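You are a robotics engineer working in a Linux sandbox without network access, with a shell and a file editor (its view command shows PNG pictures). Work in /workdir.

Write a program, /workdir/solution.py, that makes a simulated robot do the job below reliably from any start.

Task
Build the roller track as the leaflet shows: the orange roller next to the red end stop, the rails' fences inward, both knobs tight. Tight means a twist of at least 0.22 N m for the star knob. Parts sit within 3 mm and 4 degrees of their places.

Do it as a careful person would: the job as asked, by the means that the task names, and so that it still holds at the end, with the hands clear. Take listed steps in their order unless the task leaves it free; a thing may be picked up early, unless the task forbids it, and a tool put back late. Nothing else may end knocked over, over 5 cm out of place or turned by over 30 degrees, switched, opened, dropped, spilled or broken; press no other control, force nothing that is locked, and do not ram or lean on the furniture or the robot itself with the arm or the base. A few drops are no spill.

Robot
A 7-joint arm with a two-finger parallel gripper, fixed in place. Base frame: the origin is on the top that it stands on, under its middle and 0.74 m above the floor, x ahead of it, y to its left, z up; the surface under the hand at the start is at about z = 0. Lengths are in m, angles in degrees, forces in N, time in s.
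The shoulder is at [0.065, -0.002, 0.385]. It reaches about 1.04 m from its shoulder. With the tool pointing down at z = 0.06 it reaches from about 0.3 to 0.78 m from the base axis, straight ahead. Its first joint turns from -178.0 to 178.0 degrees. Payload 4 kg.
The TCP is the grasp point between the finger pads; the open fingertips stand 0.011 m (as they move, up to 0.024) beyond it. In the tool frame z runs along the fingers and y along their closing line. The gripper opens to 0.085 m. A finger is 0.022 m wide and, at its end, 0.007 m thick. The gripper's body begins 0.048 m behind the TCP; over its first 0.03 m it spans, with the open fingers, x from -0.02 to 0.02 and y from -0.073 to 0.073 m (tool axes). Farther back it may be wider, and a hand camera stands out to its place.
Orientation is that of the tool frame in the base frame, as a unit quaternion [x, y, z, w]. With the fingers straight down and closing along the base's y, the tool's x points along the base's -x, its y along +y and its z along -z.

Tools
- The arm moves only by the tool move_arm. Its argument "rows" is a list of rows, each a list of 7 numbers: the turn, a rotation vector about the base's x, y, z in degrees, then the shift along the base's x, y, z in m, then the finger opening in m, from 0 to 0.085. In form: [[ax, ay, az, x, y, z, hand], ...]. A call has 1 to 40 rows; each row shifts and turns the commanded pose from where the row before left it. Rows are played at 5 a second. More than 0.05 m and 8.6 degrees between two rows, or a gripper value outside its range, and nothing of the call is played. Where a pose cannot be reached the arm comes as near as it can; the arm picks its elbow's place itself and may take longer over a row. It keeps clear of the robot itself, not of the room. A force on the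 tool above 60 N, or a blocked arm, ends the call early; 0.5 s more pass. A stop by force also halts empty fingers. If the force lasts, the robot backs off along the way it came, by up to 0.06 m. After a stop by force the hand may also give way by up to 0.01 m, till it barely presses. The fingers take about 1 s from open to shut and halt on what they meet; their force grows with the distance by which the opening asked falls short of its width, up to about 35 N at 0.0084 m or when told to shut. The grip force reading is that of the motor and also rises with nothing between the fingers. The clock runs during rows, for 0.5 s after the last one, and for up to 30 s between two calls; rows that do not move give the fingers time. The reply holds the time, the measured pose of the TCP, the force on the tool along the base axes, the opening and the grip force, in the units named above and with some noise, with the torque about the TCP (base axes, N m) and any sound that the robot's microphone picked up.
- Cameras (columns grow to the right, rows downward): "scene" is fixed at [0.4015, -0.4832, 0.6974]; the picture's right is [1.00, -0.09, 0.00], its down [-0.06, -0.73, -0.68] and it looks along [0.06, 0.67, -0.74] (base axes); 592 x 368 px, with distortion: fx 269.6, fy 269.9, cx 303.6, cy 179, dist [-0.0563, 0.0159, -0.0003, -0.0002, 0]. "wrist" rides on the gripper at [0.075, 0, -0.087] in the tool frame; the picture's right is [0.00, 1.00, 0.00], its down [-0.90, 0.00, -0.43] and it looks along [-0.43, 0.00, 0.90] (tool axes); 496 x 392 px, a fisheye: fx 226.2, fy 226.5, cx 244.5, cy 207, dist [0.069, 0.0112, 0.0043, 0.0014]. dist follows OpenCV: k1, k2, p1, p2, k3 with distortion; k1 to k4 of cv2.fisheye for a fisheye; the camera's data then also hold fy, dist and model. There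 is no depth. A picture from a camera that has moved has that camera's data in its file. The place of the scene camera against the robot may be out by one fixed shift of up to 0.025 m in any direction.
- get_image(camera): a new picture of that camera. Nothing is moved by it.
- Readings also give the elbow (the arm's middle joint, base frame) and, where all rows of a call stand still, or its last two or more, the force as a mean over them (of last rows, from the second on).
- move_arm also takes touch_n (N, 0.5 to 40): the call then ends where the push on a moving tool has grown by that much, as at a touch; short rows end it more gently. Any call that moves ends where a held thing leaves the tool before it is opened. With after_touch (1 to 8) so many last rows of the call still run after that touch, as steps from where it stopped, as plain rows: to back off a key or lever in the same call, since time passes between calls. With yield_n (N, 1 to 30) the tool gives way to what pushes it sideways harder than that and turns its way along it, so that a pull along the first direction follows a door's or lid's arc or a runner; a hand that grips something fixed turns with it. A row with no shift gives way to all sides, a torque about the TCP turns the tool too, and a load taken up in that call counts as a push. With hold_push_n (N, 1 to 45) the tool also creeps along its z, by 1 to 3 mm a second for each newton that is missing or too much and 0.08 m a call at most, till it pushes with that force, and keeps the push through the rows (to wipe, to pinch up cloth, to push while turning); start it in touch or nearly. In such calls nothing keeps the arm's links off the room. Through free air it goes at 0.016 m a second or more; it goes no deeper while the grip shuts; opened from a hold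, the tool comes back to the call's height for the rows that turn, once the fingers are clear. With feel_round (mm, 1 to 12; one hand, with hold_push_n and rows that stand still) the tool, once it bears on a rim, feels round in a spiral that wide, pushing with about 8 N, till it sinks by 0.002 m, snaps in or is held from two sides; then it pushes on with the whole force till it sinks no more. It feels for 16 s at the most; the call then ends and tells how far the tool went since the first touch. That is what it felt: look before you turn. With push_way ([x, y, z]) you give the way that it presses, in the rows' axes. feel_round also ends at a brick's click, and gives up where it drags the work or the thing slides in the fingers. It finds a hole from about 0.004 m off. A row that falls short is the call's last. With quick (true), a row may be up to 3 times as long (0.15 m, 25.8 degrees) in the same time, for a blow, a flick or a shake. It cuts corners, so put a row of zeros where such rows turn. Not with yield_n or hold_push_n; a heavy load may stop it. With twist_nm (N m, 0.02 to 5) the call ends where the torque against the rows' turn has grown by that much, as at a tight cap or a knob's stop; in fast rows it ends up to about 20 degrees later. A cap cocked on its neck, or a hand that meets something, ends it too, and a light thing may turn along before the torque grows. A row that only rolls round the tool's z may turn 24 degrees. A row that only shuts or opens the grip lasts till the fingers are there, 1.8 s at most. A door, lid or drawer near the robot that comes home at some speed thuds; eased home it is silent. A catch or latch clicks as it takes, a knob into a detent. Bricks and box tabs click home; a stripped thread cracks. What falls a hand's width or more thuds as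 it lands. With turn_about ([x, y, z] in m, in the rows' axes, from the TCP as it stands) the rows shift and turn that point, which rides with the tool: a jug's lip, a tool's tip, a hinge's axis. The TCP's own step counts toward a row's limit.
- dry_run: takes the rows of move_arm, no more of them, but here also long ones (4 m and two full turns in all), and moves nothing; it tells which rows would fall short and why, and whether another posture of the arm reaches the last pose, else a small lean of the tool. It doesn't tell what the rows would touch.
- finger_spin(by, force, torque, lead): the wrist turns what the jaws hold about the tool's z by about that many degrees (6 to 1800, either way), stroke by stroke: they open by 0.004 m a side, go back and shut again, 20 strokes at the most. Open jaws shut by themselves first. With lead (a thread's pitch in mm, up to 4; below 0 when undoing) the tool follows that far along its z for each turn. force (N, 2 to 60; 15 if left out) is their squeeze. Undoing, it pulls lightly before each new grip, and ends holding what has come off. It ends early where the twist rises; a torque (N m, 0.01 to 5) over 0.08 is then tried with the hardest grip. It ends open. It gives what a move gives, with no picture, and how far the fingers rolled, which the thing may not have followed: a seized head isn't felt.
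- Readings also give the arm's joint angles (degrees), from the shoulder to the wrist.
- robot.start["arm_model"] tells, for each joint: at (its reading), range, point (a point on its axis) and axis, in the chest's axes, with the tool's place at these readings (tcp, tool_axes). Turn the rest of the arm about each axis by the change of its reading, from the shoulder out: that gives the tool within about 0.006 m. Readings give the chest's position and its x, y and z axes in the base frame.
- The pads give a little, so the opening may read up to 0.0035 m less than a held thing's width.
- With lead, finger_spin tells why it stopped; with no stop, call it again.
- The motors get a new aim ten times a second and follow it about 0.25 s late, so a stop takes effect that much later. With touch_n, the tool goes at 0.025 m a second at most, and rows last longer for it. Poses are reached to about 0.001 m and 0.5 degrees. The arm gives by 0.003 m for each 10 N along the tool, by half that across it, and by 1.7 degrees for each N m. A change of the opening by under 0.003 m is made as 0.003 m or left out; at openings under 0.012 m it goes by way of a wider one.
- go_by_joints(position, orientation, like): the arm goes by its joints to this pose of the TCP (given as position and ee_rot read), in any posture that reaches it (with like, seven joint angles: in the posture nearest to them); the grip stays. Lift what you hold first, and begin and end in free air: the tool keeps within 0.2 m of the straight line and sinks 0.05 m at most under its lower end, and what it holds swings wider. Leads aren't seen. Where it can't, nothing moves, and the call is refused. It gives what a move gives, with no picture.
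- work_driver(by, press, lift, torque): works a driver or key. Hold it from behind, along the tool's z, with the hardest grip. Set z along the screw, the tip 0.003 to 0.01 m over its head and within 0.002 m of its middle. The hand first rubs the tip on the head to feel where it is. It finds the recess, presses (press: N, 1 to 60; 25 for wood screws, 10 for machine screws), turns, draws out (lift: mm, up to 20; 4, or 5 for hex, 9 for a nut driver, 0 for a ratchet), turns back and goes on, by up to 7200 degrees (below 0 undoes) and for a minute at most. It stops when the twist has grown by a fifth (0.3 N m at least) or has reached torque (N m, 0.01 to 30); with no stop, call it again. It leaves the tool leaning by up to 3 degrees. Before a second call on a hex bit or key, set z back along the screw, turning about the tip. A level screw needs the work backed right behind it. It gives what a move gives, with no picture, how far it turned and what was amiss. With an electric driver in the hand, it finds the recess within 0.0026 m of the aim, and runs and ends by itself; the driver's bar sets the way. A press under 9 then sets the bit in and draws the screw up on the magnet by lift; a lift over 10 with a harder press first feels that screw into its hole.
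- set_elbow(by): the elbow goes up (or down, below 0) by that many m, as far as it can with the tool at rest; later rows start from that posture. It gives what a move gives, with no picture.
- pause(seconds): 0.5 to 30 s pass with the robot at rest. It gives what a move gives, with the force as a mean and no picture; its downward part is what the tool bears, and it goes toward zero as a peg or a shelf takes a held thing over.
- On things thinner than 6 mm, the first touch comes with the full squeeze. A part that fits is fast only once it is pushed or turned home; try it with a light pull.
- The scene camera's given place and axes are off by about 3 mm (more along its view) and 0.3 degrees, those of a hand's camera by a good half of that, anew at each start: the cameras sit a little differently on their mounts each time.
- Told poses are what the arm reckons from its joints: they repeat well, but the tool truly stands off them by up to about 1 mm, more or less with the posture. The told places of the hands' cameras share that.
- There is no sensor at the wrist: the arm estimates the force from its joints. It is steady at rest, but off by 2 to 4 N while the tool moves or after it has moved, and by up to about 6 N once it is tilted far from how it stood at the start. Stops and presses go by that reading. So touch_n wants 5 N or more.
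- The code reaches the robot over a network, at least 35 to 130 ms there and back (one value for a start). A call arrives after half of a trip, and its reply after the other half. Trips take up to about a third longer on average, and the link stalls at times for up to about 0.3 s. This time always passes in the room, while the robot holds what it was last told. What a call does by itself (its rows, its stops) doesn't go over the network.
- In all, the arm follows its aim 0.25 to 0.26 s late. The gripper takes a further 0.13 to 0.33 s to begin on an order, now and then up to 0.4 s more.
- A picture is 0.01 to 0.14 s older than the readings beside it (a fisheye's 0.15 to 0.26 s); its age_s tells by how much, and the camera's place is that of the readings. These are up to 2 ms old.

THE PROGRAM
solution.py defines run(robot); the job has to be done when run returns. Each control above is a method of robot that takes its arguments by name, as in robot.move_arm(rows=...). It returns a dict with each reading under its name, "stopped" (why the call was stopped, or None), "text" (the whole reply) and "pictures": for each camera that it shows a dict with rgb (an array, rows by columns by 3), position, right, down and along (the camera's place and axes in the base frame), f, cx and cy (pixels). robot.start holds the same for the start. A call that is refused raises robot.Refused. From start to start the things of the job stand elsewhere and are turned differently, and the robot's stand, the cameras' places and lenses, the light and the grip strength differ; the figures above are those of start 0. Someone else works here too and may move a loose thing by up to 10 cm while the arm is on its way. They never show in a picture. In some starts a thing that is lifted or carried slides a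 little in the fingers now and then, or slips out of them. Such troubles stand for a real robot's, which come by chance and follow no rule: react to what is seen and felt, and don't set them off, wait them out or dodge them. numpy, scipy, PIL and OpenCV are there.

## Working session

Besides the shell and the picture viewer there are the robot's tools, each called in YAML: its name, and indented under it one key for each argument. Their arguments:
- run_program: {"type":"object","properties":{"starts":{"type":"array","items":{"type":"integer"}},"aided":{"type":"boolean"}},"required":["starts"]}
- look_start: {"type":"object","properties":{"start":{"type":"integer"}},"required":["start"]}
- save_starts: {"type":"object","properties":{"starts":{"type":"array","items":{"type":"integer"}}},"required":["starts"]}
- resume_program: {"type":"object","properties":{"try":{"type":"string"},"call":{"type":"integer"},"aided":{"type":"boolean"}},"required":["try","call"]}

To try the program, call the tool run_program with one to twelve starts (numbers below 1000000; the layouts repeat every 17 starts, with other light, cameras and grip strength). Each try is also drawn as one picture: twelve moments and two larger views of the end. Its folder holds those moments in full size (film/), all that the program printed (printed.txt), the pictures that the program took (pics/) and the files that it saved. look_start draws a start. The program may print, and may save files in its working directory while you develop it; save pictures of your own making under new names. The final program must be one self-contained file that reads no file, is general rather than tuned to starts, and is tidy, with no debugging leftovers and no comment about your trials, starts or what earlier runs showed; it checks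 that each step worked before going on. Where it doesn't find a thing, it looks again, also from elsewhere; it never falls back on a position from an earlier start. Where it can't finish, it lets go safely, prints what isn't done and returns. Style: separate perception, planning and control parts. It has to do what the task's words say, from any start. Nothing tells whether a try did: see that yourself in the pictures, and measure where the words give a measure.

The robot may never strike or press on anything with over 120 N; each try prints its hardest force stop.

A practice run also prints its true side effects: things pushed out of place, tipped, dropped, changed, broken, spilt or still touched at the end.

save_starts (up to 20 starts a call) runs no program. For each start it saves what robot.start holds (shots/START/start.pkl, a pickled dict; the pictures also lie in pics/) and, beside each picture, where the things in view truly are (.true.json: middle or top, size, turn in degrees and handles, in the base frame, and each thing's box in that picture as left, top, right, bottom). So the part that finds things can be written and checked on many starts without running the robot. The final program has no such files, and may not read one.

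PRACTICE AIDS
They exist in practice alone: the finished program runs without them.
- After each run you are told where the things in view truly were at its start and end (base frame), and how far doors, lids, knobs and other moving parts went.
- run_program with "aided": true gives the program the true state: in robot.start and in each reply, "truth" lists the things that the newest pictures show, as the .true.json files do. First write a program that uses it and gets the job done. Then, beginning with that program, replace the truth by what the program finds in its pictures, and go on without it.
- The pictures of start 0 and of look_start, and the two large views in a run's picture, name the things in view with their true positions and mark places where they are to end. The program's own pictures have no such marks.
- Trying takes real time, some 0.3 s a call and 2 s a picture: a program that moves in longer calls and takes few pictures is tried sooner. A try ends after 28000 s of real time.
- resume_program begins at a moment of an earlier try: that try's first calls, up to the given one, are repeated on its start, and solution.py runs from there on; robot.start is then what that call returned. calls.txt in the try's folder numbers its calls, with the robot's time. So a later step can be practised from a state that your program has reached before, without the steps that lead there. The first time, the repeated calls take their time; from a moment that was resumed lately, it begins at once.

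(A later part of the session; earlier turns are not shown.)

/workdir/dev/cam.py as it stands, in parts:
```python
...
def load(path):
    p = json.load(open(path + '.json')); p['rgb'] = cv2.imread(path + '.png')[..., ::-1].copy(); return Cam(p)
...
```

```bash
cd /workdir; sed -n '/^def run/,$p' runs/005_start0/solution.py; cut -c1-330 runs/005_start0/printed.txt | sed 's/ J \[.*\] stop/ stop/' | head -40; python3 -c "
import json;print(json.load(open('shots/0/pics/'+sorted(__import__('os').listdir('shots/0/pics'))[2])))" | cut -c1-1500
```

```text
def run(robot):
    a = Arm(robot); a.grip = 0.0
    a.last = robot.pause(seconds=0.5); a.show()
    def sh(t):
        l = a.last; print(t, l['time'], l['position'], 'yaw', round(a.R.as_euler('xyz', degrees=True)[2], 1), 'F', l['force'], 'T', l['ft_torque'], l['grip_width'], l['grip_force'], l['stopped'], [x for x in l['text'].split('\n')[13:]], [(t['centre'], t['yaw']) for t in l.get('truth', []) if 'knob' in t['name']])
    a.rows([[0]*7]*3, hold_push_n=6); sh('push')
    for i in range(4):
        a.rows([[0,0,-10,0,0,0,0]]*3, hold_push_n=6); sh('turn')
    a.snap('t1')
    a.rows([[0]*6+[0.046]]); sh('open')
    r = a.snap('t2'); print(r['truth'])
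    a.rows([[0,0,20,0,0,0,0.046]]*6); sh('back')
    a.rows([[0]*7]); sh('shut')
    for i in range(4):
        a.last = robot.finger_spin(by=720, force=15, torque=0.3, lead=1.25); sh('spin'); print(a.last['text'])
        r = a.snap('s%d' % i); print([(t['centre'], t['yaw']) for t in r['truth'] if 'knob' in t['name']])
 t 99.5 p [0.432, 0.2004, 0.1115] q [1.0, 0.0, 0.002, -0.002] F [-0.1, 1.7, -0.8] T [-0.22, -0.11, 0.07] g 0.0325 35.0 stop None
push 100.7 [0.4332, 0.2001, 0.1052] yaw -0.1 F [2.8, 0.0, 0.9] T [-0.2, -0.09, 0.13] 0.0325 35.0 None [] [([0.433, 0.2, 0.076], 60.0), ([0.331, -0.224, 0.02], -117.0)]
turn 102.0 [0.4333, 0.2003, 0.1051] yaw -29.9 F [2.8, 0.9, 5.0] T [-0.36, 0.02, 0.0] 0.0325 34.6 None [] [([0.433, 0.2, 0.076], 30.0), ([0.331, -0.224, 0.02], -117.0)]
turn 103.4 [0.4334, 0.2005, 0.105] yaw -59.8 F [4.0, -0.2, 3.4] T [-0.18, 0.04, 0.06] 0.0325 35.4 None [] [([0.433, 0.2, 0.076], 0.0), ([0.331, -0.224, 0.02], -117.0)]
turn 104.8 [0.4334, 0.2006, 0.105] yaw -89.8 F [4.6, 2.5, 4.6] T [-0.21, -0.02, 0.08] 0.0325 34.8 None [] [([0.433, 0.2, 0.076], -30.0), ([0.331, -0.224, 0.02], -117.0)]
turn 106.1 [0.4336, 0.2006, 0.1049] yaw -120.0 F [3.6, 1.9, 2.8] T [-0.23, -0.04, 0.01] 0.0325 35.3 None [] [([0.433, 0.2, 0.076], -60.0), ([0.331, -0.224, 0.02], -117.0)]
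t1 t 107.5 p [0.4335, 0.2006, 0.1049] q [-0.499, 0.866, -0.002, 0.001] F [3.4, 2.4, 4.3] T [-0.26, 0.12, -0.01] g 0.0325 34.8 stop None
open 109.1 [0.4335, 0.2006, 0.1048] yaw -120.1 F [0.2, 0.5, -1.0] T [-0.2, 0.01, -0.02] 0.046 0.0 None [] [([0.433, 0.2, 0.076], -60.0), ([0.331, -0.224, 0.02], -117.0)]
t2 t 110.5 p [0.4336, 0.2006, 0.1049] q [-0.499, 0.866, -0.002, 0.001] F [0.3, 0.4, -0.9] T [-0.19, 0.01, -0.02] g 0.046 0.1 stop None
[{'name': 'steel roller', 'centre': [0.33, 0.637, 0.019], 'size': [0.03, 0.03, 0.182], 'yaw': -90.0, 'tilt': 90, 'foot_top_z': [0.004, 0.034]}, {'name': 'steel roller', 'centre': [0.331, 0.32, 0.038], 'size': [0.03, 0.03, 0.182], 'yaw': -90.0, 'tilt': 90, 'foot_top_z': [0.022, 0.054]}, {'name': 'steel roller', 'centre': [0.33, 0
back 112.6 [0.4322, 0.1997, 0.1029] yaw 0.3 F [0.1, -0.3, -2.0] T [0.1, 0.18, 0.02] 0.046 0.0 None [] [([0.433, 0.2, 0.076], -60.0), ([0.331, -0.224, 0.02], -117.0)]
shut 114.0 [0.4323, 0.1994, 0.1031] yaw -0.0 F [-0.2, -0.7, 1.2] T [-0.01, 0.13, 0.05] 0.0325 34.6 None [] [([0.433, 0.2, 0.076], -60.0), ([0.331, -0.224, 0.02], -117.0)]
spin 164.9 [0.4336, 0.2007, 0.1027] yaw 179.9 F [0.3, 0.1, -2.2] T [-0.06, 0.0, -0.03] 0.0481 0.0 None ['strokes: 5'] [([0.433, 0.2, 0.073], -60.0), ([0.331, -0.224, 0.02], -117.0)]
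time: 164.9
position: [0.4336, 0.2007, 0.1027]
ee_rot: [0.001, 1.0, -0.004, 0.001]
force: [0.3, 0.1, -2.2]
mean force: [0.18, 0.07, -2.25]
ft_torque: [-0.06, 0.0, -0.03]
grip_width: 0.0481
grip_force: 0.0
joint angles: [59.3, 51.3, 47.2, 112.2, -55.9, 43.0, -158.1]
elbow: [0.236, 0.2811, 0.6439]
chest position: [-0.0001, 0.0001, 0.3847]
chest axes: [[1.0, 0.0, 0.0], [0.0, 1.0, 0.0], [0.0, 0.0, 1.0]]
fingers rolled: 720.0
strokes: 5
s0 t 166.2 p [0.4336, 0.2007, 0.1027] q [0.001, 1.0, -0.004, 0.001] F [0.1, 0.2, -2.2] T [-0.08, -0.03, -0.03] g 0.0481 0.1 stop None
[([0.433, 0.2, 0.073], -60.0), ([0.331, -0.224, 0.02], -117.0)]
spin 227.8 [0.4349, 0.2005, 0.1009] yaw 179.7 F [-1.0, 1.1, 0.1] T [-0.14, -0.08, 0.06] 0.0481 0.1 None ['strokes: 5'] [([0.433, 0.2, 0.071], -60.0), ([0.331, -0.224, 0.02], -117.0)]
time: 227.8
position: [0.4349, 0.2005, 0.1009]
ee_rot: [0.003, 1.0, 0.0, -0.005]
force: [-1.0, 1.1, 0.1]
mean force: [-1.09, 0.75, 0.16]
ft_torque: [-0.14, -0.08, 0.06]
grip_width: 0.0481
grip_force: 0.1
joint angles: [57.7, 51.2, 45.9, 111.5, -55.2, 43.3, -158.4]
elbow: [0.2431, 0.2759, 0.6449]
{'time_s': 0.0, 'things': [{'name': 'steel roller', 'centre': [0.33, 0.637, 0.019], 'size': [0.03, 0.03, 0.182], 'yaw': -90.0, 'tilt': 90, 'foot_top_z': [0.004, 0.034], 'box': [246, 98, 285, 106]}, {'name': 'steel roller', 'centre': [0.33, 0.413, 0.019], 'size': [0.03, 0.03, 0.182], 'yaw': -90.0, 'tilt': 90, 'foot_top_z': [0.004, 0.034], 'box': [242, 127, 287, 136]}, {'name': 'steel roller', 'centre': [0.33, 0.525, 0.019], 'size': [0.03, 0.03, 0.182], 'yaw': -90.0, 'tilt': 90, 'foot_top_z': [0.004, 0.034], 'box': [245, 111, 286, 120]}, {'name': 'steel roller', 'centre': [0.33, 0.469, 0.019], 'size': [0.03, 0.03, 0.182], 'yaw': -90.0, 'tilt': 90, 'foot_top_z': [0.004, 0.034], 'box':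 [243, 119, 286, 128]}, {'name': 'brake roller', 'centre': [0.33, 0.581, 0.019], 'size': [0.03, 0.03, 0.182], 'yaw': -90.0, 'tilt': 90, 'foot_top_z': [0.004, 0.034], 'box': [245, 104, 285, 113]}, {'name': 'guide rail', 'centre': [0.282, -0.014, 0.013], 'size': [0.28, 0.038, 0.025], 'yaw': -3.0, 'tilt': 0, 'foot_top_z': [0.0, 0.025], 'box': [199, 215, 293, 229]}, {'name': 'guide rail', 'centre': [0.39, -0.123, 0.013], 'size': [0.28, 0.038, 0.025], 'yaw': 0.0, 'tilt': 0, 'foot_top_z': [0.0, 0.025], 'box': [232, 242, 335, 262]}, {'name': 'star knob', 'centre': [0.414, -0.284, 0.02], 'size': [0.037, 0.032, 0.039], 'yaw': 42.0, 'tilt': 0, 'foot_top_z': [0.0, 0.039], 'box': [288, 298, 304, 317]}, {'name': 'star knob', 'centre': [0.331, -0.224, 0.02], 'size': [0.037, 0.032, 0.039], 'yaw': -117.0, 'tilt': 0
```

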